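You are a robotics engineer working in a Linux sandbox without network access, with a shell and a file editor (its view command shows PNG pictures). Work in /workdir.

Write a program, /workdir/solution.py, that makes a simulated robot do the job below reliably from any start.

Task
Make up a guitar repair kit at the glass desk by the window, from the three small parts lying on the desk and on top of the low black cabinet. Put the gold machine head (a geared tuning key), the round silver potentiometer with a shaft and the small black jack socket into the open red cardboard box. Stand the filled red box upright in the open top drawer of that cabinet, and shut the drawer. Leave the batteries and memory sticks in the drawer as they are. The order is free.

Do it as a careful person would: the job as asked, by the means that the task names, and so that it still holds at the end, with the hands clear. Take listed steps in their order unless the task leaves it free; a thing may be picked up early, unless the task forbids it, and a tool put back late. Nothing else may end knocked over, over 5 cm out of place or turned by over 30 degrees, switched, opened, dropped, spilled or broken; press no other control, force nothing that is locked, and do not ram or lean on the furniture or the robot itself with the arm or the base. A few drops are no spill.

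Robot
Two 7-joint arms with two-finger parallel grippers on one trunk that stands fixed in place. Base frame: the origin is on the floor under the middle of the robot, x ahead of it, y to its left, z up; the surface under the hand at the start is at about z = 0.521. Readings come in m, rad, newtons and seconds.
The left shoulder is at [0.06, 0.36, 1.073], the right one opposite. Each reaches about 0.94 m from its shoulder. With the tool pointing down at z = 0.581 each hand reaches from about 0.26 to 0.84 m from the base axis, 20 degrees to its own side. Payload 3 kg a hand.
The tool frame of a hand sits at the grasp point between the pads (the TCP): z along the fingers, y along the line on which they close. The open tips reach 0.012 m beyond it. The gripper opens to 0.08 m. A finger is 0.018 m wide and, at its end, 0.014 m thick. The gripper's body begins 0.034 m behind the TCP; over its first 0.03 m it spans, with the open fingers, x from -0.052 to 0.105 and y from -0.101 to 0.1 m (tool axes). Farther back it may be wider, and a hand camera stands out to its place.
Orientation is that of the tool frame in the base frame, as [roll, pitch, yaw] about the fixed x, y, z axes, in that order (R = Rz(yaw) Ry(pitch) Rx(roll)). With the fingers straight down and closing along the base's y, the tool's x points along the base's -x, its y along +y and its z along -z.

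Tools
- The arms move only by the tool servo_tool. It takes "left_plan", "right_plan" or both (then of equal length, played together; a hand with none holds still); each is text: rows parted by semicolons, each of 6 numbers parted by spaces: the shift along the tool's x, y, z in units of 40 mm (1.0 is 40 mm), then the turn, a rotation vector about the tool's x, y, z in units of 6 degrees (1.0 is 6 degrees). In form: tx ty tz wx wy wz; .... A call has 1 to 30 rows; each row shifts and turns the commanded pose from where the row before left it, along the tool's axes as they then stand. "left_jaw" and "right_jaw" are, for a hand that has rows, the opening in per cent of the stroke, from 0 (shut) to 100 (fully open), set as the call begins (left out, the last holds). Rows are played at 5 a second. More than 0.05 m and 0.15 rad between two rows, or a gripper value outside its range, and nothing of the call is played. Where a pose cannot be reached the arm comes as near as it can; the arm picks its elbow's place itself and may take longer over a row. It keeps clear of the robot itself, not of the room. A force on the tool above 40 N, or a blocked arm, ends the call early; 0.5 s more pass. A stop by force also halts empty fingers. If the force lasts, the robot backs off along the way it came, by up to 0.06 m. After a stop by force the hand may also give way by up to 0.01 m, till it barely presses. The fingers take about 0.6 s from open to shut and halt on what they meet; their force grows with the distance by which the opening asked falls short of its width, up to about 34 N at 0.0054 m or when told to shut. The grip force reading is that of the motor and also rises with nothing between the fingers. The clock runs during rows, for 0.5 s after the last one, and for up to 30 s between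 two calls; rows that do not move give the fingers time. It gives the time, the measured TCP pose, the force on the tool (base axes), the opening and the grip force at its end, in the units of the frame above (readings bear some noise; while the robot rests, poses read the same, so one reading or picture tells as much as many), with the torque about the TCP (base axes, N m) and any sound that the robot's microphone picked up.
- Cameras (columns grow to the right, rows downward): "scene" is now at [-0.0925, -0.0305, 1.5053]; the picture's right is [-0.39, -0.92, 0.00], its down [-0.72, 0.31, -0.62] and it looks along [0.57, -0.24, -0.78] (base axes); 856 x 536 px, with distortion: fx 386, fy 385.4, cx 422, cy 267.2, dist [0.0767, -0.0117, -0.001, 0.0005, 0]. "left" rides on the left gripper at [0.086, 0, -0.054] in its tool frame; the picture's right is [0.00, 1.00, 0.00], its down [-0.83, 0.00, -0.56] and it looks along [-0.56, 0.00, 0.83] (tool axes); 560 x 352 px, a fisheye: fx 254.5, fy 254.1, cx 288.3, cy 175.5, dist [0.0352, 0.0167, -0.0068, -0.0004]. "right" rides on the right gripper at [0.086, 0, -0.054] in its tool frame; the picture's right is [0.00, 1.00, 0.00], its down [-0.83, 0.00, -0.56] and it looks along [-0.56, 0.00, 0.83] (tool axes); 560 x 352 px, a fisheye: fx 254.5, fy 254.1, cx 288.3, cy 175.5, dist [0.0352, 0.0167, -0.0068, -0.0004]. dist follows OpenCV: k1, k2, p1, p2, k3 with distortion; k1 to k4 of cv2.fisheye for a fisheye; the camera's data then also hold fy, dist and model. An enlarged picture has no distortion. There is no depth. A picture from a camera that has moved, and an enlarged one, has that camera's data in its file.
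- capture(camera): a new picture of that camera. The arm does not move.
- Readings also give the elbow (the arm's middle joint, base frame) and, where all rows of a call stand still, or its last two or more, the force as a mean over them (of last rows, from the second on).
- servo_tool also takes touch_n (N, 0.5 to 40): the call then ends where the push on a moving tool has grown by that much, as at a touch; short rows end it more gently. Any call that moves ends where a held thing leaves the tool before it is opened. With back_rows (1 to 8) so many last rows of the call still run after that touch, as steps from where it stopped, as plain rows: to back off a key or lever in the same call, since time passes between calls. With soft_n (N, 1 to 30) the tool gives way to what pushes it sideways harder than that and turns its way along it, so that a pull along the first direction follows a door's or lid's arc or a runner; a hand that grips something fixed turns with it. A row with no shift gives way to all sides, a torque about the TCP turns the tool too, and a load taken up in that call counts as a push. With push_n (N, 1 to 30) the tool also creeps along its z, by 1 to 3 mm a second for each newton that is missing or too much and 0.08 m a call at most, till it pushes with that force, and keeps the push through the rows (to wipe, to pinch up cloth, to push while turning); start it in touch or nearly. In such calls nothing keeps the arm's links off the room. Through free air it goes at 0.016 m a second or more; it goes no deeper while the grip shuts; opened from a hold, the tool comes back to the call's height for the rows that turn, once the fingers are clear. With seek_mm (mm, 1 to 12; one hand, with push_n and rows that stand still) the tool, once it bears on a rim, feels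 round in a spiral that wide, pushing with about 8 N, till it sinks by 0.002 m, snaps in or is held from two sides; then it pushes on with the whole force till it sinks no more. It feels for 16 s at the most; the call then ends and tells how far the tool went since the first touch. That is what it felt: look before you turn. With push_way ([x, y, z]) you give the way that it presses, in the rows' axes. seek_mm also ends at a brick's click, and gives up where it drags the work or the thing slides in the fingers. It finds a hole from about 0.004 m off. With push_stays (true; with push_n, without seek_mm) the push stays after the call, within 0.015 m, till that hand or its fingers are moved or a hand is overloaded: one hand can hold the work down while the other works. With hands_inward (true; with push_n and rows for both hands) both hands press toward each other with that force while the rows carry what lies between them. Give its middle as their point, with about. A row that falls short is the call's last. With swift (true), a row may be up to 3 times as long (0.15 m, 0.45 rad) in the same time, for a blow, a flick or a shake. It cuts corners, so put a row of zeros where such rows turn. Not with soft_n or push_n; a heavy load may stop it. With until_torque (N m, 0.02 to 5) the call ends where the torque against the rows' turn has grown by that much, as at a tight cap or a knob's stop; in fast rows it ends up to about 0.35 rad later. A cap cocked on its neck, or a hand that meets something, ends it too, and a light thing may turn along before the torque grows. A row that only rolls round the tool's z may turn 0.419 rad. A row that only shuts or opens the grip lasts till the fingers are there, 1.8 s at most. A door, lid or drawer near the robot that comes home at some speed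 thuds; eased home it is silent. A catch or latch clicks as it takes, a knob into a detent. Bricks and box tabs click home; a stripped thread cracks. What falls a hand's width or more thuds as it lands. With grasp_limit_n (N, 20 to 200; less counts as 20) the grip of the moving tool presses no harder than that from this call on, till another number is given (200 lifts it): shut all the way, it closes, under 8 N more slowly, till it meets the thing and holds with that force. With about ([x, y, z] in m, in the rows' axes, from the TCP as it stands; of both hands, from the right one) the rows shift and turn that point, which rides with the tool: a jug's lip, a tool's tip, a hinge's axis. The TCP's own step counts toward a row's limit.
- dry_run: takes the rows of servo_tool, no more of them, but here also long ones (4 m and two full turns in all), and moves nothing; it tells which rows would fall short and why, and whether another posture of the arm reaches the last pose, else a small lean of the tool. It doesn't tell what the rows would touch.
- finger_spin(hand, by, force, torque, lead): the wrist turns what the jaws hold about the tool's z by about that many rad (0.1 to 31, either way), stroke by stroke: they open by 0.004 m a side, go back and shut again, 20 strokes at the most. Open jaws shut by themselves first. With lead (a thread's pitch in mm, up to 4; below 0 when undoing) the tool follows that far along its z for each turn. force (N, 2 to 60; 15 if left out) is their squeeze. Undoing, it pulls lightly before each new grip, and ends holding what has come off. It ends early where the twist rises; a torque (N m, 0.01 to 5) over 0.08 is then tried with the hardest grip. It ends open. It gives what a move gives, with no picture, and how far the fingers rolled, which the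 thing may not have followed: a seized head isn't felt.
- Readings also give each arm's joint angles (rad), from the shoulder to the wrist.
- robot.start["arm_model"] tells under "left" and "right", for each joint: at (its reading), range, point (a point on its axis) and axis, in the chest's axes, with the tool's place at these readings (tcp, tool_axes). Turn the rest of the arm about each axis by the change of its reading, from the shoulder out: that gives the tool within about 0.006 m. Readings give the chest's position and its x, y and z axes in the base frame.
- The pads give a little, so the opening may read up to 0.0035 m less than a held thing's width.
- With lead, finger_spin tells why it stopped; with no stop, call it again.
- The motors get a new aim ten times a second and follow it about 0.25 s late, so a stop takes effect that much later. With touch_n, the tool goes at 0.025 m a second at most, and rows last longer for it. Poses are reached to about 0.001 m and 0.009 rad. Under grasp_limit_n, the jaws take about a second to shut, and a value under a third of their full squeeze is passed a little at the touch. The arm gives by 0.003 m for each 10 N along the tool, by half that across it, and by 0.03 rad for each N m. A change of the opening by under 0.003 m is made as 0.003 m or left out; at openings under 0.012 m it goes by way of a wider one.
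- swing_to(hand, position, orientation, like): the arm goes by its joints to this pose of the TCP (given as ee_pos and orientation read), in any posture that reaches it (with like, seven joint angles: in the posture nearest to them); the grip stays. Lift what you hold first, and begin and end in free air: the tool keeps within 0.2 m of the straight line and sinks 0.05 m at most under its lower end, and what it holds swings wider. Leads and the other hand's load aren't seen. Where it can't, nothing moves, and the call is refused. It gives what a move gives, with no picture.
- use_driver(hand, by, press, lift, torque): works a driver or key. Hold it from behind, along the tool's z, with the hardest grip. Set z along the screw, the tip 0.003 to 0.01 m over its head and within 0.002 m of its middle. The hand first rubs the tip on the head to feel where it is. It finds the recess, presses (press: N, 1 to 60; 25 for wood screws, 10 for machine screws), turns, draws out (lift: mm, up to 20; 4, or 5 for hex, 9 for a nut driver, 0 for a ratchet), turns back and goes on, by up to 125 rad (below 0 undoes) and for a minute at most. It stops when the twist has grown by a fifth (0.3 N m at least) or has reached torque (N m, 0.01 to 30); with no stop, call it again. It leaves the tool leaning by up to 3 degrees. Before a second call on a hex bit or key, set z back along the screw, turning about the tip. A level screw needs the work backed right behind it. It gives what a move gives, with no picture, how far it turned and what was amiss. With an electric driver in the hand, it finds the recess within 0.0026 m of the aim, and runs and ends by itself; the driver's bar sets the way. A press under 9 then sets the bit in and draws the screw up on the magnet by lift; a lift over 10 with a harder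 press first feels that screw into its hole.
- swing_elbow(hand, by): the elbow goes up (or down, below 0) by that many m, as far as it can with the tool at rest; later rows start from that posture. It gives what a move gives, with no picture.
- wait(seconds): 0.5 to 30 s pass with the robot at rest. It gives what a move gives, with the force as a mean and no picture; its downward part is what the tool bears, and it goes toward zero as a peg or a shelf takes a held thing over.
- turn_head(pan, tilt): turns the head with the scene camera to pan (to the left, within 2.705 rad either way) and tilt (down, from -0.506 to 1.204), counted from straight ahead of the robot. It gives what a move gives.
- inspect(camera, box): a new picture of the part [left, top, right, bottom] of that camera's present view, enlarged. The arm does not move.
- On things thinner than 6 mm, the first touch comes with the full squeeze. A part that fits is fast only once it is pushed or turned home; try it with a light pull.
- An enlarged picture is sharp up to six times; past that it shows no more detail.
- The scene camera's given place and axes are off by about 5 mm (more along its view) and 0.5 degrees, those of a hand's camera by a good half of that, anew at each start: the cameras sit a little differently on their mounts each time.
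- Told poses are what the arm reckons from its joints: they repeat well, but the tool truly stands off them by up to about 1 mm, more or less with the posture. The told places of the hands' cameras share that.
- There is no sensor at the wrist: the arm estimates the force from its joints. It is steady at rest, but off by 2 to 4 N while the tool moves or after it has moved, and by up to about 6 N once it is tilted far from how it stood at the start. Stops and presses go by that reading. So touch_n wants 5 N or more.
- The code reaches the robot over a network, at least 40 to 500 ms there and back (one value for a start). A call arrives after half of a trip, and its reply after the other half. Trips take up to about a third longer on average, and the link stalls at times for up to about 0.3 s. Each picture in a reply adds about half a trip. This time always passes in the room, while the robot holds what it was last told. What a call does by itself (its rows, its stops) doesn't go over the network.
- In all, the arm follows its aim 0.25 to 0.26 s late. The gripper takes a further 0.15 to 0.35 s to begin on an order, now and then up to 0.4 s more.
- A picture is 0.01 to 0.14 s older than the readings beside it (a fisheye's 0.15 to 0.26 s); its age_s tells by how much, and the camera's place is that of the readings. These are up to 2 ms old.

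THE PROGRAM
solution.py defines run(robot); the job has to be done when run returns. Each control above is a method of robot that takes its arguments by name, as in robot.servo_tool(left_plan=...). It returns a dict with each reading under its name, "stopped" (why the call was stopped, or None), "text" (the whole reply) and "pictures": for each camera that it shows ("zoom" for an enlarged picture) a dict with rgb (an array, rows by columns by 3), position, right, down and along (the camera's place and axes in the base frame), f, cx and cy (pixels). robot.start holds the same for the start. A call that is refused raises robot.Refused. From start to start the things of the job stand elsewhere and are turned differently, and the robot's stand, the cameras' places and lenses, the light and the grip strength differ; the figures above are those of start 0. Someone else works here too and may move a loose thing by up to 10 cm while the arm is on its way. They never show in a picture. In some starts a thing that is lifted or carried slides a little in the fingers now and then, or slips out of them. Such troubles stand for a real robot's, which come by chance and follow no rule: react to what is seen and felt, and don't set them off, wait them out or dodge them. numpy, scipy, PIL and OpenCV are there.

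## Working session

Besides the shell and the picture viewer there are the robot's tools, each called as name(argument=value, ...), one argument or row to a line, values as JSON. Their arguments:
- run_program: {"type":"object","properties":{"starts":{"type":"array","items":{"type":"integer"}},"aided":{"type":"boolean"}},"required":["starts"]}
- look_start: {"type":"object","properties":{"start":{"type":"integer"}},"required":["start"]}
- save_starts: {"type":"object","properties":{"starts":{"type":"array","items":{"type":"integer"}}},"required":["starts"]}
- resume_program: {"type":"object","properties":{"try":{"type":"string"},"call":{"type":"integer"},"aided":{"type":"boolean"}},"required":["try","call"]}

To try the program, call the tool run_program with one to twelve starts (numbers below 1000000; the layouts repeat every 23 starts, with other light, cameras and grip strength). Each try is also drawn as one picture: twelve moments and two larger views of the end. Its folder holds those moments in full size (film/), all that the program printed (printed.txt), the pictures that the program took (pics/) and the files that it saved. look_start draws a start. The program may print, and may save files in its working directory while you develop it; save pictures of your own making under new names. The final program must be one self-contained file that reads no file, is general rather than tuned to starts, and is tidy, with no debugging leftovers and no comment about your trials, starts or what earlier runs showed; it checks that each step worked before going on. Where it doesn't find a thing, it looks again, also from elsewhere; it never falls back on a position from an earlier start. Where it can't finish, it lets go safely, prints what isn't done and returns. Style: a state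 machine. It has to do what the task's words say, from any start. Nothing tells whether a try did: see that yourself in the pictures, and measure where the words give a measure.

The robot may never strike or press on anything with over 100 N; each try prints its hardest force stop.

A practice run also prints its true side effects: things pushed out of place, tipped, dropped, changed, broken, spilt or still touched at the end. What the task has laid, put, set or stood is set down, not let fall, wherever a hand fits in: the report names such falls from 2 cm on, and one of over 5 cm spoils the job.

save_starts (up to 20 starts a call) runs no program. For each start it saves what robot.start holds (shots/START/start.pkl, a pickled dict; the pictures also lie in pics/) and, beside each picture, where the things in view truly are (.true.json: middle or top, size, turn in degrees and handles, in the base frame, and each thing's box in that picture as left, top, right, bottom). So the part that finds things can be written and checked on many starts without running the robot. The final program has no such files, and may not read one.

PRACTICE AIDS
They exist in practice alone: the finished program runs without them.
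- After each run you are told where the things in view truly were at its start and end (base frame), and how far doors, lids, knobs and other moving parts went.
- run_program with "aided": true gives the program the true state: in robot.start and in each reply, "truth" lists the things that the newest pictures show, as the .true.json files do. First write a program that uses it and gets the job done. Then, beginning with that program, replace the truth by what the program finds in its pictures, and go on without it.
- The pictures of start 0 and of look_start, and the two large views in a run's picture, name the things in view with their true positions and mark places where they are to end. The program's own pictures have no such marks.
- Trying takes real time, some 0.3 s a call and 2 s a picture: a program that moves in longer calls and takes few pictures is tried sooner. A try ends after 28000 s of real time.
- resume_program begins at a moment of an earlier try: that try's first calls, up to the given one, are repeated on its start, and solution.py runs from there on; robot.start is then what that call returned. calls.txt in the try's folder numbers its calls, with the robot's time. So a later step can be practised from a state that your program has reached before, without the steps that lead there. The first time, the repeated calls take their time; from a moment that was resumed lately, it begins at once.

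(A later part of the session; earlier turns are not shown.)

```bash
cd /workdir; ls runs/042_start156/pics | grep png | tr '\n' ' '; echo; cat dev/stub_inside.py; ls dev/src
```

```text
000_left.png 000_right.png 000_scene.png 009_scene.png 010_zoom.png 013_scene.png 014_zoom.png 016_scene.png 017_zoom.png 019_scene.png 020_zoom.png 021_zoom.png 022_zoom.png 025_scene.png 026_zoom.png 028_scene.png 029_zoom.png 030_zoom.png 039_zoom.png 040_left.png 047_zoom.png 052_zoom.png 061_left.png 069_left.png 075_zoom.png 086_left.png 093_left.png 109_zoom.png 121_right.png 125_zoom.png 137_right.png 143_right.png 148_zoom.png 154_zoom.png 155_zoom.png 157_zoom.png 158_zoom.png 160_zoom.png 162_scene.png 163_zoom.png 164_zoom.png 165_zoom.png 166_zoom.png 174_zoom.png 181_right.png 188_right.png 198_left.png 207_left.png 213_left.png 220_left.png 234_right.png 240_zoom.png 245_right.png 256_zoom.png 264_left.png 271_zoom.png 278_left.png 292_right.png 306_right.png 311_right.png 328_right.png 
import numpy as np
def run(robot):
    seen = {t["name"]: t for t in robot.start.get("truth") or []}
    for c in ("left", "right", "scene"):
        seen.update({t["name"]: t for t in robot.capture(camera=c).get("truth") or []})
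    box = seen.get("tea box")
    if not box:
        print("no box", list(seen)); return
    a = np.radians(box["yaw"]); R = np.array([[np.cos(a), -np.sin(a), 0], [np.sin(a), np.cos(a), 0], [0, 0, 1]])
    print("BOX", box["centre"], "tilt", box.get("tilt"))
    for n in ("spare machine head", "two hundred fifty k potentiometer", "jack socket"):
        print(n[-13:], ((np.array(seen[n]["centre"]) - box["centre"]) @ R * 1000).round() if n in seen else "not listed")
00_head.py
10_geometry.py
20_pictures.py
30_things.py
40_arm.py
50_room.py
60_robot.py
70_plans.py
80_job.py
```

```bash
cd /workdir; grep -n "^class \|^    def \|^def " solution.py
```

```text
26:def unit(v):
31:def turn(axis, angle):
36:def pose(R=np.eye(3), p=(0, 0, 0)):
44:def level(heading, p):
48:def apply(T, points):
54:def shifted(T, by):
58:def heading_of(v):
62:def grid(*axes):
67:def tool_axes(heading, tilt=0.0):
72:def between(A, B, step, angle=0.12):
81:def through(stops, step, angle=0.12):
86:def gap(A, B):
90:def swivel(A, B):
95:def slab(x0, x1, y0, y1, z0, z1, frame=np.eye(4), radius=0.0):
101:def capsule(a, b, radius, frame=np.eye(4)):
108:def grown(obstacles, by):
112:def as_balls(points, radius=0.0):
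116:def clearance(balls, obstacles):
128:def in_sight(eyes, spots, obstacles):
136:def carried(T, balls):
144:def sample(image, uv):
150:def smooth(image, sigma):
154:def redness(rgb):
159:def goldness(rgb):
164:class Image:
168:    def tensor(self):
176:    def grain(self):
180:    def edges(self):
186:    def sharp(self):
190:    def strokes(self, points, along):
196:    def support(self, poses, points, along, blur):
202:class View(Image):
205:    def __init__(self, picture):
215:    def project(self, points):
229:    def moved(self, T):
235:    def shows(self, points, border=3):
239:    def mask(self, balls):
252:class Plan(Image):
255:    def __init__(self, view, centre, radius, cell):
264:    def project(self, points):
269:    def peaks(self, score, apart, least):
274:    def clutter(self):
280:def nudged(T, moves):
285:def moves_within(*spans, steps=7):
291:def block(x0, x1, y0, y1, z0, z1):
296:def rod(a, b, radius):
303:class Shape:
306:    def __init__(self, name, solids, lines=(), paint=None, spacing=0.001):
336:    def outside(self, rows):
341:    def resting_poses(self):
353:    def crossing(self, starts, ways):
364:    def outline(self, T, eye):
373:    def likeness(self, image, T):
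389:    def polish(self, image, T, span):
396:    def plan_of(self, view, spot, span, cell):
402:    def guesses(self, view, spot, span, rests):
422:    def match(self, views, spot, span, rests):
433:def is_red(colours):
437:def is_gold(colours):
441:def is_plain(colours):
463:class Thing:
466:    def __init__(self, shape):
481:    def found_at(self, T):
485:    def confirmed_at(self, T):
490:    def lose(self, tumbled):
495:    def obstacle(self):
520:def finger_balls(opening):
526:def hand_balls(opening):
530:class Arm:
533:    def __init__(self, name, start):
554:    def motions(self, q):
564:    def forward(self, q):
567:    def balls(self, q, in_hand):
572:    def seed(self, targets):
583:    def solve(self, targets, q=None, rounds=60):
612:    def shortfall(self, targets):
619:    def round_shoulder(self, bearings, reach, rise):
623:    def roll_left(self, q):
627:    def skeleton(self, q):
633:    def workable(self, ways, in_hand, obstacles):
646:    def track(self, poses, q):
656:    def carriage(self, q, line, in_hand, obstacles, high):
678:    def route(self, start, goal, in_hand, obstacles):
726:def dotted(lines):
732:class Room:
735:    def __init__(self, views):
741:    def register(views):
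763:    def refine(self, views, span):
769:    def measure_drawer(self, views, felt=None):
780:    def local(self, points):
783:    def surfaces(self):
787:    def inset(self, points, height):
793:    def lanes(self, start, goal):
813:    def under(self, point):
818:    def tile(self):
822:    def tiles(self):
828:    def fixtures(self):
845:    def furniture(self):
850:    def drawer(self, opening=None):
860:class Setback(Exception):
864:class Machine:
867:    def __init__(self, robot):
872:    def act(self, tool, **arguments):
877:    def unveiled(self, picture):
883:    def capture(self, camera):
886:    def turn_head(self, pan, tilt):
891:    def picture_of(self, centre, radius, hand=None):
906:class Hand(Arm):
909:    def __init__(self, machine, name):
914:    def reading(self, key):
918:    def pose(self):
922:    def joints(self):
926:    def opening(self):
929:    def camera(self):
932:    def bulk(self):
936:    def holds(self):
939:    def effort(self, q):
942:    def play(self, rows, **options):
946:    def follow(self, poses, **options):
959:    def move(self, target, step=0.02, **options):
962:    def set_jaws(self, opening, **options):
966:    def travel(self, goal, obstacles):
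1001:class Reach:
1014:class Load:
1017:    def __init__(self, thing, grip, tool, width):
1024:def backed(T, distance):
1028:def ranked(hand, hovers, poses, worth, in_hand, obstacles):
1036:def pad_bites(shape, T, axes):
1056:def part_grip(hand, part, obstacles):
1092:def box_holds():
1100:def box_grips(hand, T, holds, obstacles):
1107:def rake_stroke(hand, part, room, obstacles):
1133:def rake_grip(hand, T, stroke, obstacles):
1142:def set_downs(hand, seat, goals, obstacles):
1151:def drops(hand, box, inside, obstacles):
1171:def serves(hand, boxes, approaches, obstacles):
1180:def intrusion(hand, part, boxes):
1188:def vantage(hand, spot, distance, obstacles, screens, tried):
1204:def drawer_push(hand, room, obstacles):
1208:    def pushing(opening, tilts):
1228:class Job:
1231:    def __init__(self, robot):
1243:    def run(self):
1258:    def survey(self):
1273:    def search(self):
1298:    def choose(self):
1340:    def restage(self, needs, tasks, otherwise=None):
1352:    def stage_box(self):
1357:    def pick_part(self):
1371:    def draw_nearer(self):
1392:    def rake_part(self):
1410:    def put_part(self):
1435:    def check_box(self):
1443:    def stow_box(self):
1448:    def shut_drawer(self):
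1482:    def recover(self):
1491:    def finish(self):
1505:    def missing(self):
1508:    def placed(self):
1511:    def tiles_by_promise(self):
1517:    def sightings(self, wanted, view, centre):
1534:    def scan(self, view, centre):
1549:    def match(self, thing, views, spot, span):
1558:    def scan_by_head(self, spot):
1562:    def scan_by_hand(self, spot, tried):
1568:    def move_to_see(self, hand, spot, distance, tried):
1579:    def close_up(self, thing, hand):
1582:    def look_at(self, thing, hand):
1590:    def measure(self, thing, hand):
1616:    def view_cabinet(self, hand):
1628:    def scenery(self, *without, drawer=True, margin=0.012):
1636:    def obstacles(self, hand, *without, **options):
1640:    def other(self, hand):
1643:    def nearest_hands(self, spot):
1646:    def taker(self, part, fillers):
1652:    def box_grip(self, hand, goals, obstacles):
1658:    def assign_staging(self, goals):
1666:    def drawer_places(self):
1672:    def in_box(self, T, point=(0, 0, 0)):
1675:    def in_drawer(self, T, margin=-0.005):
1678:    def staging_places(self, needs, tasks):
1697:    def park(self, *hands):
1705:    def clear_for(self, hand):
1709:    def is_at(hand, T):
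1712:    def hover_over(self, hand, thing, plan):
1738:    def approach(self, hand, thing, grip):
1746:    def take(self, hand, thing, grip):
1762:    def let_be(hand, thing, grip, why):
1768:    def check_load(self, hand):
1780:    def note_release(self, hand):
1791:    def lift(self, hand):
1795:    def haul(self, hand, poses):
1801:    def carry(self, hand, ways):
1824:    def landing(self, hand, T):
1833:    def move_box(self, hand, goals):
1840:    def stand_box(self, hand, goals):
1847:    def sweep(self, hand, part, stroke):
1858:    def set_down(self, hand, T, opening):
1865:    def put_back(self, hand):
1880:    def let_go(self, hand, opening):
1889:def run(robot):
```

```bash
cd /workdir; sed -n 1,25p solution.py; sed -n 440,530p solution.py; sed -n 858,1228p solution.py
```

```text
"""Make up a guitar repair kit: three small parts into the red box, the box into the drawer, the drawer shut.

The furniture, the box and the parts are found by matching edge models of them to the pictures. Grips and
ways are planned with the arms' own model and kept clear of the room. A state machine runs the job, checks
every step, and looks again whenever something has moved, slipped or was not found.
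"""
import copy
import math
from collections import namedtuple
from dataclasses import dataclass, replace
from functools import cached_property
from operator import attrgetter

import cv2
import numpy as np
from scipy import ndimage
from scipy.sparse.csgraph import dijkstra
from scipy.spatial import ConvexHull
from scipy.spatial.transform import Rotation

# ---------------------------------------------------------------- geometry

UP = np.array([0.0, 0.0, 1.0])



def is_plain(colours):
    return min(1.0, 1.4 - goldness(colours).mean() - redness(colours).mean())


BOX_HEIGHT = 0.078
BOX = Shape("red box", [np.r_[block(-69.5, 69.5, -32, 32, 0, 46), block(-63.5, 63.5, -27, 27, 77, 78)]],
            paint=is_red, spacing=0.003)
MACHINE_HEAD = Shape("machine head", [block(-8.6, 8.6, 3, 21, 0, 11), rod([0, 11.8, 5], [0, 11.8, 35.3], 2.9),
                                      rod([0, -12, 6], [0, 6, 6], 1.5), block(-8.3, 8.3, -20.5, -8.5, 4, 8.5)],
                     paint=is_gold)
POTENTIOMETER = Shape("potentiometer", [rod([0, 2.5, 0], [0, 2.5, 11.3], 11.6), block(-9.1, 9.1, -14.7, -4, 8.2, 10.5),
                                        rod([0, 2.5, 10], [0, 2.5, 18], 4.5), rod([0, 2.5, 11], [0, 2.5, 29.7], 3)],
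                      paint=is_plain)
JACK_SOCKET = Shape("jack socket", [block(-9, 9, -7.8, 16, 0, 15.3), rod([0, -16.2, 7.5], [0, 0, 7.5], 6.3)],
                    [([-7.8, y, 16.1], [7.8, y, 16.1]) for y in (11.2, 14.4, 5.0, 8.2, -3.1, 0.1)],
                    paint=is_plain)
PARTS = (JACK_SOCKET, POTENTIOMETER, MACHINE_HEAD)
SURE, LIKELY, TUMBLED_PRIOR = 0.18, 0.10, 0.8
Sighting = namedtuple("Sighting", "score pose thing")
score_of = attrgetter("score")


class Thing:
    """What is known of the box or of a part."""

    def __init__(self, shape):
        self.shape, self.name = shape, shape.name
        self.leeway = 0.04 if shape is BOX else 0.03
        self.pose = None              # None while it is not known where it lies
        self.spot = None              # the point of the surface under its middle
        self.trace = None             # the last spot at which it surely was
        self.rests = shape.rests[:1]  # the ways in which it may be lying
        self.guess = None             # the best sighting that was too weak to trust
        self.empty_spots = []         # where it was taken to be, and was not
        self.failed_grips = []
        self.retakes = self.rakings = 0
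        self.out_of_reach = False     # no grip was found where it lies
        self.left_at_box = False      # it left the hand at the box's mouth
        self.packed = self.given_up = False

    def found_at(self, T):
        self.pose, self.guess = T, None
        self.spot = np.r_[apply(T, self.shape.middle)[:2], apply(T, self.shape.corners)[:, 2].min()]

    def confirmed_at(self, T):
        """It surely is here, and lies this way up."""
        self.found_at(T)
        self.trace, self.rests = self.spot, [max(self.shape.rests, key=lambda rest: rest[2, :3] @ T[2, :3])]

    def lose(self, tumbled):
        self.pose = None
        if tumbled and self.shape is not BOX:
            self.rests = self.shape.rests

    def obstacle(self):
        return slab(*np.c_[self.shape.corners.min(0), self.shape.corners.max(0)].ravel(), self.pose)


# ---------------------------------------------------------------- arms

JAW_STROKE = 0.08
WRIST_BACK, WRIST_SIDE = 0.207, 0.088
STRETCH = 0.7187
FINGERTIP = 0.012
CARRY_GAP = 0.014
JOINT_EFFORT = np.array([1, 1, 0.8, 0.8, 0.4, 0.4, 0.25])
FINGER = np.r_[grid([-0.006, 0.006], [0.003, 0.011], [0.009], [0.003]),
               grid([-0.003, 0.003], [0.007], [0.002, -0.006], [0.007]),
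               grid([-0.005, 0.005], [0.014], [-0.015], [0.006]),
               grid([-0.006, 0.006], [0.019], [-0.023, -0.031], [0.006])]
PALM = np.r_[grid([-0.012, 0.012], np.linspace(-0.093, 0.093, 17), [-0.043], [0.009]),
             grid([0], np.linspace(-0.08, 0.08, 7), [-0.068, -0.095], [0.029]),
             grid([-0.045], [-0.012, 0.012], [-0.056, -0.078], [0.013]),
             [[0.092, 0, -0.06, 0.022], [0.065, 0, -0.075, 0.012], [0.04, 0, -0.088, 0.012],
              [0, 0, -0.14, 0.052], [0, -0.085, -0.12, 0.022], [0, 0.085, -0.12, 0.022],
              [0.04, -0.04, -0.135, 0.036], [0.04, 0.04, -0.135, 0.036]]]
PLATFORM = [slab(-0.6, 0.17, -0.48, 0.48, 0, 0.75), capsule([-0.2, 0, 0.7], [-0.17, 0, 1.5], 0.12)]


def finger_balls(opening):
    """Balls (x, y, z, radius) that fill the fingers, in the tool frame."""
    finger = FINGER + [0, opening / 2, 0, 0]
    return np.r_[finger, finger * [1, -1, 1, 1]]


def hand_balls(opening):
    return np.r_[finger_balls(opening), PALM]


class Arm:
# ---------------------------------------------------------------- the robot

class Setback(Exception):
    """A step did not work out; the job goes on from a fresh look."""


class Machine:
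    """The robot with its latest readings, its cameras and its two hands."""

    def __init__(self, robot):
        self.robot, self.now = robot, robot.start
        self.hands = [Hand(self, name) for name in ("left", "right")]
        self.head = View(robot.start["pictures"]["scene"])

    def act(self, tool, **arguments):
        """Make a call that gives readings; returns why it was stopped, if it was."""
        self.now = getattr(self.robot, tool)(**arguments)
        return self.now["stopped"]

    def unveiled(self, picture):
        """A view in which the robot's own arms are marked as hiding what is behind them."""
        shoulders = [[*hand.shoulder - drop * UP, 0.115] for hand in self.hands for drop in (0, 0.15)]
        arms = [hand.balls(hand.joints, hand.bulk()) for hand in self.hands]
        return View(picture).mask(np.vstack([shoulders, *arms]))

    def capture(self, camera):
        return self.unveiled(self.robot.capture(camera=camera)["pictures"][camera])

    def turn_head(self, pan, tilt):
        self.act("turn_head", pan=float(np.clip(pan, -2.7, 2.7)), tilt=float(np.clip(tilt, -0.5, 1.2)))
        self.head = self.capture("scene")
        return self.head

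    def picture_of(self, centre, radius, hand=None):
        """The sharpest view of a ball in the room, from a hand or else from the head."""
        if hand:
            self.act("wait", seconds=0.5)
        elif unit(centre - self.head.eye) @ self.head.axes[2] < 0.92:
            x, y, z = centre - self.head.eye
            self.turn_head(math.atan2(y, x), math.atan2(-z, math.hypot(x, y)))
        name, lens = (hand.name, hand.camera()) if hand else ("scene", self.head)
        uv = lens.project(centre + grid([-1, 0, 1], [-1, 0, 1], [-0.015, 0.045]) * [radius, radius, 1])
        low, high = np.clip([uv.min(0), uv.max(0)], 0, lens.size).round()
        if (high - low).min() < 12 or (high - low).max() > 0.6 * lens.size[0]:
            return self.capture(name)
        return self.unveiled(self.robot.inspect(camera=name, box=[int(v) for v in (*low, *high)])["pictures"]["zoom"])


class Hand(Arm):
    """One arm as it stands and moves."""

    def __init__(self, machine, name):
        super().__init__(name, machine.now)
        self.machine, self.load, self.way_out = machine, None, None
        self.lens = View(machine.now["pictures"][name]).moved(np.linalg.inv(self.pose))

    def reading(self, key):
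        return np.array(self.machine.now[f"{self.name}_{key}"], float)

    @property
    def pose(self):
        return pose(Rotation.from_euler("xyz", self.reading("orientation")).as_matrix(), self.reading("ee_pos"))

    @property
    def joints(self):
        return self.reading("joint angles")

    @property
    def opening(self):
        return float(self.reading("grip_width"))

    def camera(self):
        return self.lens.moved(self.pose)

    def bulk(self):
        """Balls that fill the gripper and what it holds."""
        return np.r_[hand_balls(self.opening), self.load.balls if self.load else np.zeros((0, 4))]

    def holds(self):
        return self.load is not None and self.opening > max(0.002, self.load.width - 0.015)

    def effort(self, q):
        return np.linalg.norm((q - self.joints) * JOINT_EFFORT, axis=-1)

    def play(self, rows, **options):
        plan = "; ".join(" ".join(f"{v:.5f}" for v in row) for row in rows)
        return self.machine.act("servo_tool", **{f"{self.name}_plan": plan}, **options)

    def follow(self, poses, **options):
        """Move the tool through the poses; returns why it stopped early, if it did."""
        chain = np.r_[self.pose[None], poses]
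        steps = np.linalg.inv(chain[:-1]) @ chain[1:]
        rows = np.c_[steps[:, :3, 3] / 0.04, Rotation.from_matrix(steps[:, :3, :3]).as_rotvec(degrees=True) / 6]
        for batch in np.array_split(rows, math.ceil(len(rows) / 30)):
            stopped = self.play(batch, **options)
            if stopped:
                if self.load:
                    self.machine.act("wait", seconds=0.8)  # time for the jaws to shut, should the load be gone
                return stopped
        return None

    def move(self, target, step=0.02, **options):
        return self.follow(between(self.pose, target, step), **options)

    def set_jaws(self, opening, **options):
        jaw = {f"{self.name}_jaw": float(np.clip(100 * opening / JAW_STROKE, 0, 100))}
        self.play(np.zeros((1, 6)), **jaw, **options)

    def travel(self, goal, obstacles):
        """Go through free air to a posture."""
        route = self.route(self.joints, goal, self.bulk(), obstacles)
        if route is None:
            raise Setback(f"the {self.name} arm has no clear way")
        for a, b in zip(route, route[1:]):
            for q in np.linspace(a, b, math.ceil(np.linalg.norm((b - a) * JOINT_EFFORT) / 0.5 + 1e-9) + 1)[1:]:
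                T = self.forward(q)
                try:
                    stopped = self.machine.act("swing_to", hand=self.name, position=T[:3, 3].tolist(), like=q.tolist(),
                                               orientation=Rotation.from_matrix(T[:3, :3]).as_euler("xyz").tolist())
                except self.machine.robot.Refused:
                    stopped = self.move(T)
                if stopped or gap(self.pose, T) > 0.02:
                    raise Setback(f"the {self.name} arm was held up on its way")


# ---------------------------------------------------------------- where the tool goes

HOVER = 0.09
RAKE_GAP, ARM_GAP = 0.004, 0.025  # under the box and under the stretched arm, while raking
FIRM_BITE, EASY_SPAN = 0.004, 0.038
TILTS = (0, 0.25, 0.5, 0.65, -0.25, -0.5, -0.7, -0.8, -0.9, -1.0, -1.1, -1.2)
RIM = (0.060, 0.025)
END_FOR_END = level(np.pi, [0, 0, 0])
BOX_WALLS = [slab(-0.07, 0.07, RIM[1], 0.035, 0, BOX_HEIGHT), slab(-0.07, 0.07, -0.035, -RIM[1], 0, BOX_HEIGHT),
             slab(RIM[0], 0.07, -0.035, 0.035, 0, BOX_HEIGHT), slab(-0.07, -RIM[0], -0.035, 0.035, 0, BOX_HEIGHT)]

# The tool's poses, in the box's frame, when it puts a part in, takes the box, and holds it by one end as a rake.
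FILLING = pose(tool_axes(np.array([np.pi / 2, -np.pi / 2])), 0.05 * UP)
GRIPPING = pose(tool_axes(*grid([0, np.pi], [0, 0.4, -0.4]).T), 0.06 * UP)
RAKING = pose(tool_axes(np.array([np.pi, 0]), -0.95), [[-0.048, 0, 0.06], [0.048, 0, 0.06]])


@dataclass
class Reach:
    """A straight way from a hovering pose down to the pose in which the jaws shut or open."""
    hover: np.ndarray
    pose: np.ndarray
    posture: np.ndarray
    opening: float = JAW_STROKE  # of the jaws on the way
    width: float = 0.064         # of the thing between the pads
    bite: float = 0.01           # how far inside the pads it is touched
    sweep: float = 0.0           # how far the shutting jaws push it sideways
    span: float = 0.0            # of fingers and thing across the box's mouth
    onward: np.ndarray = None    # of a rake: its poses from the first touch on


class Load:
    """A thing in the hand."""

    def __init__(self, thing, grip, tool, width):
        self.thing, self.grip, self.width = thing, grip, width
        self.seat = shifted(np.linalg.inv(tool) @ thing.pose, [0, grip.sweep, 0])
        edge = thing.shape.points
        self.balls = as_balls(apply(self.seat, edge[::len(edge) // 80]), 0.001)


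def backed(T, distance):
    return T @ pose(p=[0, 0, -distance])


def ranked(hand, hovers, poses, worth, in_hand, obstacles):
    """Those straight ways that the arm can go clear of everything: (index, Reach), the best first."""
    ways = np.stack([hovers, pose(poses[:, :3, :3], (hovers + poses)[:, :3, 3] / 2), poses], 1)
    q, room = hand.workable(ways, in_hand, obstacles)
    order = np.argsort(0.0004 * hand.effort(q) - worth)
    return [(i, Reach(hovers[i], poses[i], q[i])) for i in order if room[i] > 0.002]


def pad_bites(shape, T, axes):
    """Try the pads all over a part, for each orientation of the tool.

    Gives the tool's offsets from the part's middle in its own axes, the widths between the pads, and how
    far inside the pads two squarely opposed contacts lie.
    """
    cell = 0.002
    ticks = np.arange(-16, 17) * cell
    offsets, to_part = grid(ticks, [0], ticks), T[:3, :3].T @ axes
    ends = shape.crossing(shape.middle + offsets @ to_part.transpose(0, 2, 1), to_part[:, None, :, 1])
    near, far = np.clip(ends, -1, 1).reshape(2, -1, len(ticks), len(ticks))
    low, high = (sign * ndimage.maximum_filter(np.maximum.accumulate(sign * side, 2), (1, 11, 13), mode="nearest")
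                 for sign, side in ((-1, near), (1, far)))
    x, z = np.abs(np.meshgrid(ticks[12:21], ticks[11:22], indexing="ij"))
    depth = np.minimum(np.minimum(0.009 - x, 0.7 * (0.01 - z)), 0.007)
    bites = ndimage.grey_dilation(2 * (far - near), structure=depth[None], mode="nearest") - 2 * np.abs(high - low)
    offsets = offsets + (high + low).reshape(len(axes), -1, 1) * [0, 0.5, 0] - [0, 0, FINGERTIP - 0.01]
    return offsets, (high - low).reshape(len(axes), -1), bites.reshape(len(axes), -1)


def part_grip(hand, part, obstacles):
    """The best grip on a part: firm, upright, slim across the box's mouth, and with the part hanging low.

    A part just out of reach is taken off centre, so that the finger that reaches farther sweeps it in.
    """
    shape, T = part.shape, part.pose
    flat = T[:3, np.abs(T[2, :3]).argmin()]
    headings, tilts = grid(heading_of(flat) + np.arange(36) * np.pi / 18, TILTS).T
    axes, middle = tool_axes(headings, tilts), apply(T, shape.middle)
    offsets, widths, bites = pad_bites(shape, T, axes)
    centred = pose(axes[:, None], middle + offsets @ axes.transpose(0, 2, 1))
    extent = (apply(T, shape.corners) - middle) @ axes
    top, bottom = (end[:, None] - offsets[..., 2] for end in (extent[..., 2].min(1), extent[..., 2].max(1)))
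    lowest = (axes[:, 2] @ hand_balls(0)[:, :3].T - hand_balls(0)[:, 3]).min(1)
    possible = (bites > 0) & (top > -0.03) & (centred[..., 2, 3] + lowest[:, None] > part.spot[2] + 0.0028)
    worth = bites + 0.05 * np.minimum(bottom, 0.044) - 0.02 * np.abs(offsets[..., 0])
    spans = sum(np.maximum((side * extent[..., 0]).max(1)[:, None] - side * offsets[..., 0], 0.012) for side in (1, -1))
    worth -= 0.1 * np.maximum(spans - 0.026, 0) + 0.3 * np.maximum(spans - EASY_SPAN, 0)
    worth -= 0.002 * np.abs(tilts)[:, None]
    worth -= sum(0.002 * (swivel(axes, failed)[:, None] < 0.3) for failed in part.failed_grips)
    grips = []
    for opening, sweep in [(0.056, 0), (0.036, 0)] + [(JAW_STROKE, s) for s in (0.013, -0.013, 0.024, -0.024)]:
        poses = shifted(centred, sweep * axes[:, None, :, 1])
        usable = possible & (widths < opening - 0.015 - 2 * abs(sweep))
        usable[usable] = hand.shortfall(poses[usable]) < 0
        turns = np.flatnonzero(usable.any(1))
        best = turns, np.where(usable, worth, -1)[turns].argmax(1)
        ways = ranked(hand, backed(poses[best], HOVER), poses[best], worth[best], hand_balls(opening), obstacles)
        for i, way in ways[:1]:
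            width, bite, span = (values[best][i] for values in (widths, bites, spans))
            grips.append(replace(way, opening=opening, sweep=sweep, width=width, bite=bite, span=span))
        if grips and grips[-1].bite >= FIRM_BITE:
            break
    return max(grips, key=lambda grip: min(grip.bite, FIRM_BITE) - 0.05 * abs(grip.sweep), default=None)


def box_holds():
    """All poses of the tool, in the box's frame, in which the jaws span the box's width."""
    headings, tilts, along, height = grid([0, np.pi], np.linspace(-0.6, 0.6, 7), np.linspace(-0.03, 0.03, 5),
                                          [0.048, 0.054, 0.06, 0.066]).T
    holds = np.r_[pose(tool_axes(headings, tilts), np.c_[along, 0 * along, height]), RAKING]
    return holds[clearance(carried(holds, PALM), [slab(-0.068, 0.068, -0.03, 0.03, 0, BOX_HEIGHT)]) > 0.003]


def box_grips(hand, T, holds, obstacles):
    """Grips on the box at pose T, first the upright, central and deep ones."""
    worth = -0.005 * np.arccos(-holds[:, 2, 2].clip(-1, 1)) - 0.1 * np.abs(holds[:, 0, 3]) - 0.15 * holds[:, 2, 3]
    hovers = shifted(backed(T @ holds, 0.03), 0.05 * UP)
    return [grip for _, grip in ranked(hand, hovers, T @ holds, worth, hand_balls(JAW_STROKE), obstacles)]


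def rake_stroke(hand, part, room, obstacles):
    """The way down beside a part and the stroke with which the box's side best sweeps it nearer; or None.

    The box swings about a pivot in line with that side, so that the part does not slide along it.
    """
    headings, sides, radii, lengths = grid(np.arange(72) * np.pi / 36, [1, -1], [0.1, 0.2, 0.6], [0.03, 0.06, 0.1]).T
    frames, zeros = level(headings, part.spot), np.zeros_like(sides)
    flanks = sides * ((apply(part.pose, part.shape.corners) - part.spot) @ frames[:, :3, 1].T * sides).min(0)
    pivots = frames @ pose(p=np.c_[-radii, flanks, zeros])
    touching = frames @ pose(p=np.c_[zeros - 0.05, flanks - 0.032 * sides, zeros + RAKE_GAP]) @ RAKING[0]
    swings = np.stack([pivots @ level(sides * arc / radii, [0, 0, 0]) @ np.linalg.inv(pivots)
                       for arc in (-0.012, *np.linspace(0, lengths, 4))], 1)
    poses, spots = swings @ touching[:, None], apply(swings[:, 1:], part.spot[None])[:, :, 0]
    ways, away = np.insert(poses, 0, shifted(poses[:, 0], 0.025 * UP), 1), np.linalg.norm(spots - hand.shoulder, axis=2)
    useful = (away[:, -1] < away[:, 0] - 0.01) & (room.inset(spots[:, -1], part.spot[2]) > 0.035)
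    useful &= clearance(as_balls(spots[:, 2:] + 0.025 * UP, 0.02), obstacles) > 0
    box = as_balls(apply(np.linalg.inv(RAKING[0]), BOX.points[::4]))
    q, free = hand.workable(ways[useful], np.r_[hand_balls(0.06), box] - [0, 0, 0, ARM_GAP - 0.002], obstacles)
    if not (free > ARM_GAP).any():
        return None
    cost = np.maximum(away[:, -1], 0.9) + 0.05 * lengths + np.maximum(hand.shortfall(poses).max(1), -0.01)
    best = np.where(free > ARM_GAP, cost[useful], np.inf).argmin()
    hover, start, *onward = ways[useful][best]
    return Reach(hover, start, q[best], onward=np.array(onward))


def rake_grip(hand, T, stroke, obstacles):
    """A grip on one end of the box at pose T, from which the arm can go on to make the stroke; or None."""
    for grip in box_grips(hand, T, RAKING, obstacles):
        path = hand.track(through([grip.pose, stroke.hover, stroke.pose, *stroke.onward], 0.03), grip.posture)
        if path is not None and clearance(hand.balls(path, np.zeros((0, 4))), obstacles).min() > ARM_GAP / 2:
            return grip
    return None


def set_downs(hand, seat, goals, obstacles):
    """Ways of standing the box at the goals when it sits in the hand like this; earlier goals are preferred."""
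    poses = goals @ np.linalg.inv(seat)
    worth = -0.0001 * np.arange(len(goals))
    ways = ranked(hand, shifted(poses, 0.08 * UP), poses, worth, hand_balls(JAW_STROKE), obstacles)
    rises = np.clip(hand.pose[2, 3] - poses[:, 2, 3], CARRY_GAP, 0.04)
    return [replace(way, hover=shifted(way.pose, rises[i] * UP)) for i, way in ways]


def drops(hand, box, inside, obstacles):
    """Ways of lowering the held part deep into the box, clear of its walls and of the parts `inside`."""
    load = hand.load
    opening, hang = hand.opening + 0.008, load.balls[:, 2].max()
    slews = np.radians([side + slew for side in (90, -90) for slew in (0, 15, -15, 30, -30)])
    headings, along, across = grid(slews, np.arange(-7, 8) * 0.005, np.arange(-6, 7) * 0.0025).T
    places = pose(tool_axes(headings), np.c_[along, across, np.full_like(along, max(BOX_HEIGHT - 0.03, hang + 0.004))])
    walls = [clearance(carried(places, balls), BOX_WALLS) for balls in (finger_balls(opening), load.balls)]
    middles = apply(places @ load.seat, load.thing.shape.middle[None])[:, 0, :2]
    apart = np.min([np.abs(middles[:, 0] - other) for other in inside] + [0.02 + np.abs(middles[:, 0])], 0)
    worth = np.minimum(np.minimum(*walls), 0.005) + 0.05 * np.add(*walls) + 0.25 * apart - 0.3 * np.abs(middles[:, 1])
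    worth += 0.002 * (np.linalg.norm(((box @ places)[:, :2, 3] - hand.pose[:2, 3]), axis=1) < 0.015)
    best = worth.reshape(len(slews), -1).argmax(1) + np.arange(0, len(worth), len(worth) // len(slews))
    best = best[np.minimum(*walls)[best] > 0.001]
    poses = box @ places[best]
    hovers = shifted(poses, (BOX_HEIGHT + hang + 0.028 - places[best, 2, 3:]) * UP)
    ways = ranked(hand, hovers, poses, worth[best], hand.bulk(), obstacles)
    return [replace(way, opening=opening) for _, way in ways]


def serves(hand, boxes, approaches, obstacles):
    """For many poses of the box: whether the hand comes down on it in one of these ways, with reach to spare."""
    spare = shifted(boxes, 0.02 * unit((boxes[:, :3, 3] - hand.shoulder) * [1, 1, 0]))
    ways = (boxes[:, None, None] @ approaches[:, None] @ pose(p=[[0, 0, -HOVER], [0, 0, 0]])).reshape(-1, 2, 4, 4)
    served = (hand.shortfall(spare[:, None] @ approaches) < 0).ravel()
    served[served] = hand.workable(ways[served], hand_balls(0.03), obstacles)[1] > 0.002
    return served.reshape(len(boxes), len(approaches)).any(1)


def intrusion(hand, part, boxes):
    """How far the box, at each of many poses, stands in the way of the arm that reaches for a part."""
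    way = hand.shoulder - part.spot
    far = np.linalg.norm(way) > 0.88
    lane = capsule(part.spot + 0.04 * UP, part.spot + 0.04 * UP + 0.4 * far * unit(way), 0.15 if far else 0.06)
    return np.maximum(0, -clearance(carried(boxes, as_balls(BOX.points[::8])), [lane]))


def vantage(hand, spot, distance, obstacles, screens, tried):
    """A posture from which the hand's camera looks down on a spot, away from the `tried` eye points."""
    headings, tilts, gazes, ranges = grid(np.arange(12) * np.pi / 6, [0.3, 0, -0.35, -0.7, -1.1], [0.1, 0.45],
                                          [distance, 1.4 * distance]).T
    axes, sights = tool_axes(headings, tilts), tool_axes(headings, tilts + gazes)[:, :, 2]
    eyes = spot - ranges[:, None] * sights
    poses = pose(axes, eyes - axes @ hand.lens.eye)
    q, room = hand.workable(poses[:, None], hand.bulk(), obstacles)
    worth = -np.maximum(sights[:, 2], -0.9) - 0.06 * hand.effort(q) - ranges
    surroundings = spot + turn(UP, np.arange(12) * np.pi / 6) @ [distance / 2, 0, 0]
    worth += 0.3 * hand.lens.shows(apply(np.linalg.inv(poses), surroundings)).mean(1)
    worth -= sum(0.5 * np.exp(-np.linalg.norm(eyes - eye, axis=1) / 0.1) for eye in tried)
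    usable = (room > 0.025) & in_sight(eyes, spot + 0.01 * UP, screens)
    return q[np.where(usable, worth, -np.inf).argmax()] if usable.any() else None


def drawer_push(hand, room, obstacles):
    """The shut fingers' way down in front of the drawer, and their pose when it is home; or None."""
    aside, headings, first, last = grid([0.1, 0.06, 0.01, -0.04, -0.08], [0, np.pi], [0, 0.3], [0.5, 0.65]).T

    def pushing(opening, tilts):
        axes = tool_axes(headings, tilts * np.cos(headings))
        face = 0.002 - opening - 0.009 * np.cos(tilts) - FINGERTIP * np.sin(tilts)
        return room.frame @ pose(axes, np.c_[face, aside, np.full_like(face, FRONT_Z - 0.009)])

    starts = pushing(room.opening + 0.035, last if room.opening < 0.1 else first)
    ends, hovers = pushing(0, last), shifted(starts, 0.09 * UP)
    worth = 0.02 * np.abs(aside - 0.005) - 0.001 * (first + last + headings)
    for i, way in ranked(hand, hovers, starts, worth, hand_balls(0), obstacles + room.drawer()):
        path = hand.track(np.r_[between(way.hover, way.pose, 0.03), between(way.pose, ends[i], 0.03)], way.posture)
        if path is not None and clearance(hand.balls(path, PALM), obstacles).min() > 0.005:
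            return way, ends[i]
    return None


# ---------------------------------------------------------------- the job

MOST_STEPS, MOST_SETBACKS, MOST_STAGINGS, MOST_FALSE_LEADS, MOST_RETAKES, MOST_RAKINGS = 100, 20, 8, 6, 3, 5


class Job:
```

```bash
cd /workdir; sed -n 1228,1560p solution.py
```

```text
class Job:
    """The state machine: each state does one step, checks it, and returns the next state."""

    def __init__(self, robot):
        self.machine = Machine(robot)
        self.hands = self.machine.hands
        self.room = None
        self.box, self.parts = Thing(BOX), [Thing(shape) for shape in PARTS]
        self.things = [self.box, *self.parts]
        self.hand = self.part = None
        self.goals = None  # where the box is to be staged
        self.inside = []   # where along the box the packed parts lie
        self.stagings = self.setbacks = 0
        self.stowed = self.shut = False

    def run(self):
        state = self.survey
        for _ in range(MOST_STEPS):
            try:
                state = state()
            except (Setback, self.machine.robot.Refused) as trouble:
                print(f"{state.__name__}: {trouble}")
                self.setbacks += 1
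                state = self.recover if self.setbacks < MOST_SETBACKS else None
            if state is None:
                break
        self.finish()

    # ---- states

    def survey(self):
        """Find the furniture; if the first pictures leave doubt, turn the head for more."""
        views = [self.machine.unveiled(picture) for picture in self.machine.robot.start["pictures"].values()]
        room = Room(views)
        pan = self.machine.now["head pan, tilt"][0]
        for offsets in ((-0.4, 0.4), (-1.0, 1.0)):
            if room.lead < 1.2:
                views += [self.machine.turn_head(pan + offset, 0.85) for offset in offsets]
                room = Room(views)
        if room.lead < 0.4:
            print("The desk and the cabinet were not found.")
            return None
        self.room = room
        return self.search

    def search(self):
        """Look for what is missing: where it last was, all over with the head, then with the hands."""
        tried = []
        for thing in self.missing():
            for look in range(3):
                if thing.trace is not None and thing.pose is None:
                    thing.lose(tumbled=look == 2)
                    self.scan_by_hand(thing.trace, tried)
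        for by_hand in (False, True, True):
            for spot in self.tiles_by_promise():
                if self.missing():
                    self.scan_by_hand(spot, tried) if by_hand else self.scan_by_head(spot)
            for thing in self.missing():
                if thing.left_at_box:
                    print(f"The {thing.name} left the hand at the box's mouth and lies nowhere outside it.")
                    thing.packed = True
                elif thing.guess and len(thing.empty_spots) < MOST_FALSE_LEADS:
                    thing.found_at(thing.guess.pose)
                else:
                    thing.lose(tumbled=by_hand)
        for thing in self.missing():
            print(f"The {thing.name} was not found.")
            thing.given_up = True
        return self.choose

    def choose(self):
        """Decide on the next step, and on the hand for it.

        The porter takes the box to the drawer; fillers can put a part into the box where it now stands.
        If the porter is no filler, its own parts are deferred until the box stands in the drawer.
        """
        box = self.box
        if self.missing():
            return self.search
        if box.given_up:
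            return None
        loose = [part for part in self.parts if part.pose is not None and not part.given_up]
        self.stowed = self.in_drawer(box.pose)
        if self.stowed and not loose:
            return self.shut_drawer
        scenery, places = self.scenery(box), self.drawer_places()
        porters = [hand for hand in self.nearest_hands(self.room.frame[:3, 3])
                   if serves(hand, places[:6], GRIPPING, scenery).any()]
        if not porters:
            raise Setback("no hand reaches into the drawer")
        ready = [hand for hand in porters if self.box_grip(hand, places, scenery)]
        fillers = [hand for hand in self.hands if serves(hand, box.pose[None], FILLING, scenery)[0]]
        porter = (ready or porters)[0]
        deferred = None if porter in fillers else porter
        tasks = sorted(((part, self.taker(part, fillers)) for part in loose),
                       key=lambda task: (task[1] is deferred, len(task[0].failed_grips) // 2, task[1] is porter))
        stranded = [(part, hand) for part, hand in tasks if part.out_of_reach and part.rakings < MOST_RAKINGS]
        if stranded:
            self.part, self.hand = stranded[0]
            return self.rake_part
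        if not tasks or (ready and not self.stowed and all(hand is deferred for _, hand in tasks)):
            self.hand = porter
            return self.stow_box if ready else self.restage([(porter, GRIPPING)], tasks)
        self.part, self.hand = tasks[0]
        needs = [(self.hand, FILLING), (porter, GRIPPING), (tasks[-1][1], FILLING)]
        if self.hand not in fillers:
            return self.restage(needs, tasks)
        in_the_way = intrusion(self.hand, self.part, box.pose[None])[0] > 0.02
        if (not ready and self.stagings == 0) or (in_the_way and self.stagings <= len(self.part.failed_grips)):
            return self.restage(needs, tasks, otherwise=self.pick_part)
        return self.pick_part

    def restage(self, needs, tasks, otherwise=None):
        """Pick places for the box that serve as many of the needs as can be, and the hand that takes it there."""
        self.stagings += 1
        handover = [[(needs[0][0], GRIPPING)]] * (otherwise is None)
        for wanted in ([needs[:n] for n in range(len(needs), 0, -1)] + handover) * (self.stagings <= MOST_STAGINGS):
            if self.assign_staging(self.staging_places(wanted, tasks)):
                return self.stage_box
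        if otherwise is None:
            (tasks[0][0] if tasks else self.box).given_up = True
            raise Setback("there is no place for the box that the hands can work at")
        return otherwise

    def stage_box(self):
        """Stand the box where the hands that need it can work over it."""
        self.move_box(self.hand, self.goals)
        return self.choose

    def pick_part(self):
        """Measure the part from close by and grip it."""
        hand, part = self.hand, self.part

        def plan():
            grips = (part_grip(hand, part, self.obstacles(hand, part, margin=margin)) for margin in (0.012, 0.004))
            return next(filter(None, grips), None)

        grip = self.hover_over(hand, part, plan)
        self.take(hand, part, grip)
        part.left_at_box = False
        awkward = grip.sweep or grip.span > EASY_SPAN or (grip.bite < FIRM_BITE and hand.shortfall(grip.pose) > -0.01)
        return self.draw_nearer if awkward and part.retakes < MOST_RETAKES else self.put_part

    def draw_nearer(self):
        """Bring a part that could only be taken awkwardly to a nearer and freer place, to take it anew."""
        hand, part = self.hand, self.part
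        part.retakes += 1
        slews, lengths = grid(np.linspace(-1.6, 1.6, 9), [0.07, 0.04]).T
        shifts = lengths[:, None] * (turn(UP, slews) @ unit((hand.shoulder - part.spot) * [1, 1, 0]))
        raised, obstacles = shifted(hand.pose, 0.003 * UP), self.obstacles(hand, margin=0.004)
        goals, spots = shifted(raised, shifts), part.spot + shifts
        q, reached = hand.solve(goals, hand.joints)
        room = clearance(hand.balls(q, PALM), obstacles)
        usable = reached & (room > 0) & (self.room.inset(spots, part.spot[2]) > 0.04)
        if not usable.any():
            return self.put_part
        ring = as_balls(turn(UP, np.arange(24) * np.pi / 12) @ [0.11, 0, 0.04])
        freedom = (clearance(carried(pose(p=spots), ring)[..., None, :], obstacles) > 0).mean(1)
        worth = np.minimum(room, 0.03) + 0.1 * freedom - np.maximum(hand.shortfall(goals), -0.06)
        goal = goals[np.where(usable, worth, -1).argmax()]
        hand.follow(np.r_[raised[None], between(raised, goal, 0.004)], touch_n=10)
        self.set_down(hand, shifted(hand.pose, -0.003 * UP), hand.opening + 0.02)
        return self.choose

    def rake_part(self):
        """Sweep a part that the fingers can't reach nearer with the box, which may first have to be turned for it."""
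        hand, part, box = self.hand, self.part, self.box
        part.rakings += 1
        scenery = self.scenery(box)
        stroke = rake_stroke(hand, part, self.room, self.scenery(part, box, margin=0.004))
        if stroke and rake_grip(hand, box.pose, stroke, scenery):
            self.take(hand, box, self.hover_over(hand, box, lambda: rake_grip(hand, box.pose, stroke, scenery)))
            self.lift(hand)
            self.sweep(hand, part, self.carry(hand, [stroke]))
            self.stand_box(hand, np.r_[box.pose[None], self.staging_places([(hand, RAKING)], [(part, hand)])])
        elif stroke:
            places = self.staging_places([(hand, RAKING)], [(part, hand)])
            if self.assign_staging(places[[rake_grip(hand, T, stroke, scenery) is not None for T in places]]):
                return self.stage_box
        part.out_of_reach = False
        return self.choose

    def put_part(self):
        """Carry the part over the box, lower it in and let go."""
        hand, part, box = self.hand, self.part, self.box
        self.lift(hand)
        avoid = list(self.inside)
        for _ in range(6):
            self.carry(hand, drops(hand, box.pose, avoid, self.obstacles(hand, box)))
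            self.measure(box, hand)
            ways = drops(hand, box.pose, avoid, self.obstacles(hand, box))
            way = next((way for way in ways if self.is_at(hand, way.hover)), None)
            if way is None:
                continue
            self.haul(hand, between(hand.pose, way.hover, 0.005))
            hand.way_out = way.hover
            hand.move(way.pose, 0.005, touch_n=6)
            self.check_load(hand)
            x, _, z = self.in_box(hand.pose @ hand.load.seat, part.shape.middle)
            if max(z, self.in_box(hand.pose)[2]) < BOX_HEIGHT - 0.005:
                self.let_go(hand, way.opening)
                return self.check_box
            avoid.append(x)
            self.haul(hand, between(hand.pose, way.hover, 0.01))
            hand.way_out = None
        raise Setback(f"the {part.name} does not go into the box")

    def check_box(self):
        """The part is packed only if the box is seen to stand round the place where it was let go."""
        part = self.part
        part.pose, part.packed, part.left_at_box = None, False, True
        self.measure(self.box, self.hand)
        part.packed = bool((np.abs(self.in_box(pose(p=part.trace))[:2]) < RIM).all())
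        return self.choose

    def stow_box(self):
        """Stand the box in the free front part of the drawer."""
        self.move_box(self.hand, self.drawer_places())
        return self.choose

    def shut_drawer(self):
        """Push the drawer's front above the handle with shut fingers, and ease it home."""
        room = self.room
        for hand in self.nearest_hands(apply(room.frame, [-0.15, 0, FRONT_Z])):
            push = drawer_push(hand, room, self.scenery(self.box, drawer=False))
            if push:
                break
        else:
            raise Setback("no hand can push the drawer")
        way, home = push
        inward = room.frame[:3, 0]
        self.clear_for(hand)
        hand.set_jaws(0)
        hand.travel(way.posture, self.obstacles(hand))
        hand.way_out = way.hover
        hand.move(way.pose, 0.01, touch_n=8)
        if gap(hand.pose, way.pose) > 0.006:
            room.opening += 0.02
            raise Setback("the fingers met something in front of the drawer")
        stopped = (hand.move(shifted(home, -0.02 * inward), 0.005, touch_n=22)
                   or hand.move(shifted(home, 0.015 * inward), 0.001, touch_n=15))
        short = (home - hand.pose)[:3, 3] @ inward
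        hand.way_out = None
        hand.move(shifted(hand.pose, -0.03 * inward), 0.01)
        hand.move(shifted(hand.pose, 0.12 * UP - 0.05 * inward))
        room.opening = max(short, 0)
        views = self.view_cabinet(hand)
        if views:
            room.opening = room.measure_drawer(views, felt=room.opening)
        if not stopped or short > 0.012 or room.opening > 0.025:
            raise Setback(f"the drawer is still about {max(short, room.opening):.3f} m open")
        self.shut = True
        return None

    def recover(self):
        """Set down what is held, and draw the hands back."""
        for hand in self.hands:
            if hand.holds():
                self.put_back(hand)
            elif hand.way_out is not None:
                self.let_go(hand, hand.opening)
        return self.shut_drawer if self.stowed and self.room.opening < 0.2 else self.choose

    def finish(self):
        """Leave the hands empty and clear, and tell what is not done."""
        try:
            if self.room:
                self.recover()
                self.park(*self.hands)
        except (Setback, self.machine.robot.Refused) as trouble:
            print(f"finish: {trouble}")
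        undone = [f"the {part.name} is not known to be in the box" for part in self.parts if not part.packed]
        undone += ["the box is not in the drawer"] * (not self.stowed) + ["the drawer is not shut"] * (not self.shut)
        print("Not done: " + "; ".join(undone) + "." if undone else "The kit is in the drawer and the drawer is shut.")

    # ---- looking

    def missing(self):
        return [thing for thing in self.things if thing.pose is None and not thing.packed and not thing.given_up]

    def placed(self):
        return [thing for thing in self.things if thing.pose is not None]

    def tiles_by_promise(self):
        """The tiles, first those near where a missing thing last was and those near the robot."""
        hints = [thing.trace for thing in self.missing() if thing.trace is not None]
        hints = hints or [hand.shoulder for hand in self.hands]
        return sorted(self.room.tiles(), key=lambda tile: min(np.linalg.norm(tile - hint) for hint in hints))

    def sightings(self, wanted, view, centre):
        """Matches for the wanted things in a view of the surface round `centre`, the best first."""
        parts, leads = [thing for thing in wanted if thing is not self.box], []
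        if self.box in wanted:
            plan = Plan(view, centre + 0.04 * UP, self.room.tile, 0.003)
            leads.append(([self.box], plan.peaks(smooth(redness(plan.rgb) * plan.valid, 8), 0.1, 0.08), 0.07))
        if parts:
            plan = Plan(view, centre + 0.008 * UP, self.room.tile, 0.0008)
            leads.append((parts, plan.peaks(plan.clutter(), 0.04, 0.1), 0.028))
        found = []
        for things, spots, span in leads:
            spots[:, 2] = centre[2]
            seen = in_sight(view.eye, spots + 0.008 * UP, self.scenery(*wanted))
            for spot in spots[seen & (self.room.inset(spots, centre[2]) > -span / 3)][:5]:
                found += [self.match(thing, [view], spot, span) for thing in things]
        return sorted(found, key=score_of, reverse=True)

    def scan(self, view, centre):
        """Take the clear sightings of what is missing, and keep the best of the doubtful ones; one thing to a place."""
        taken = []
        for sighting in self.sightings(self.missing(), view, centre):
            thing = sighting.thing
            if thing.pose is not None or any(gap(sighting.pose, T) < 0.015 for T in taken):
                continue
            if sighting.score > SURE:
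                thing.found_at(sighting.pose)
            elif sighting.score > (thing.guess.score if thing.guess else LIKELY):
                thing.guess = sighting
            else:
                continue
            taken.append(sighting.pose)

    def match(self, thing, views, spot, span):
        """A thing's likeliest pose near a spot: on a surface, seldom far from its trace or where it was not found."""
        score, T = thing.shape.match(views, spot, span, thing.rests)
        if thing is self.box and thing.pose is not None and swivel(T, thing.pose) > np.pi / 2:
            T = T @ END_FOR_END  # it looks the same either way
        doubts = sum(np.linalg.norm((T[:3, 3] - empty)[:2]) < 0.03 for empty in thing.empty_spots)
        doubts += 0.5 * (thing.trace is not None and np.linalg.norm((T[:3, 3] - thing.trace)[:2]) > 0.15)
        return Sighting(score * 0.7 ** doubts * (self.room.inset(T[:3, 3], spot[2]) > -0.008), T, thing)

    def scan_by_head(self, spot):
        self.park(*self.hands)
        self.scan(self.machine.picture_of(spot, self.room.tile), spot)
```

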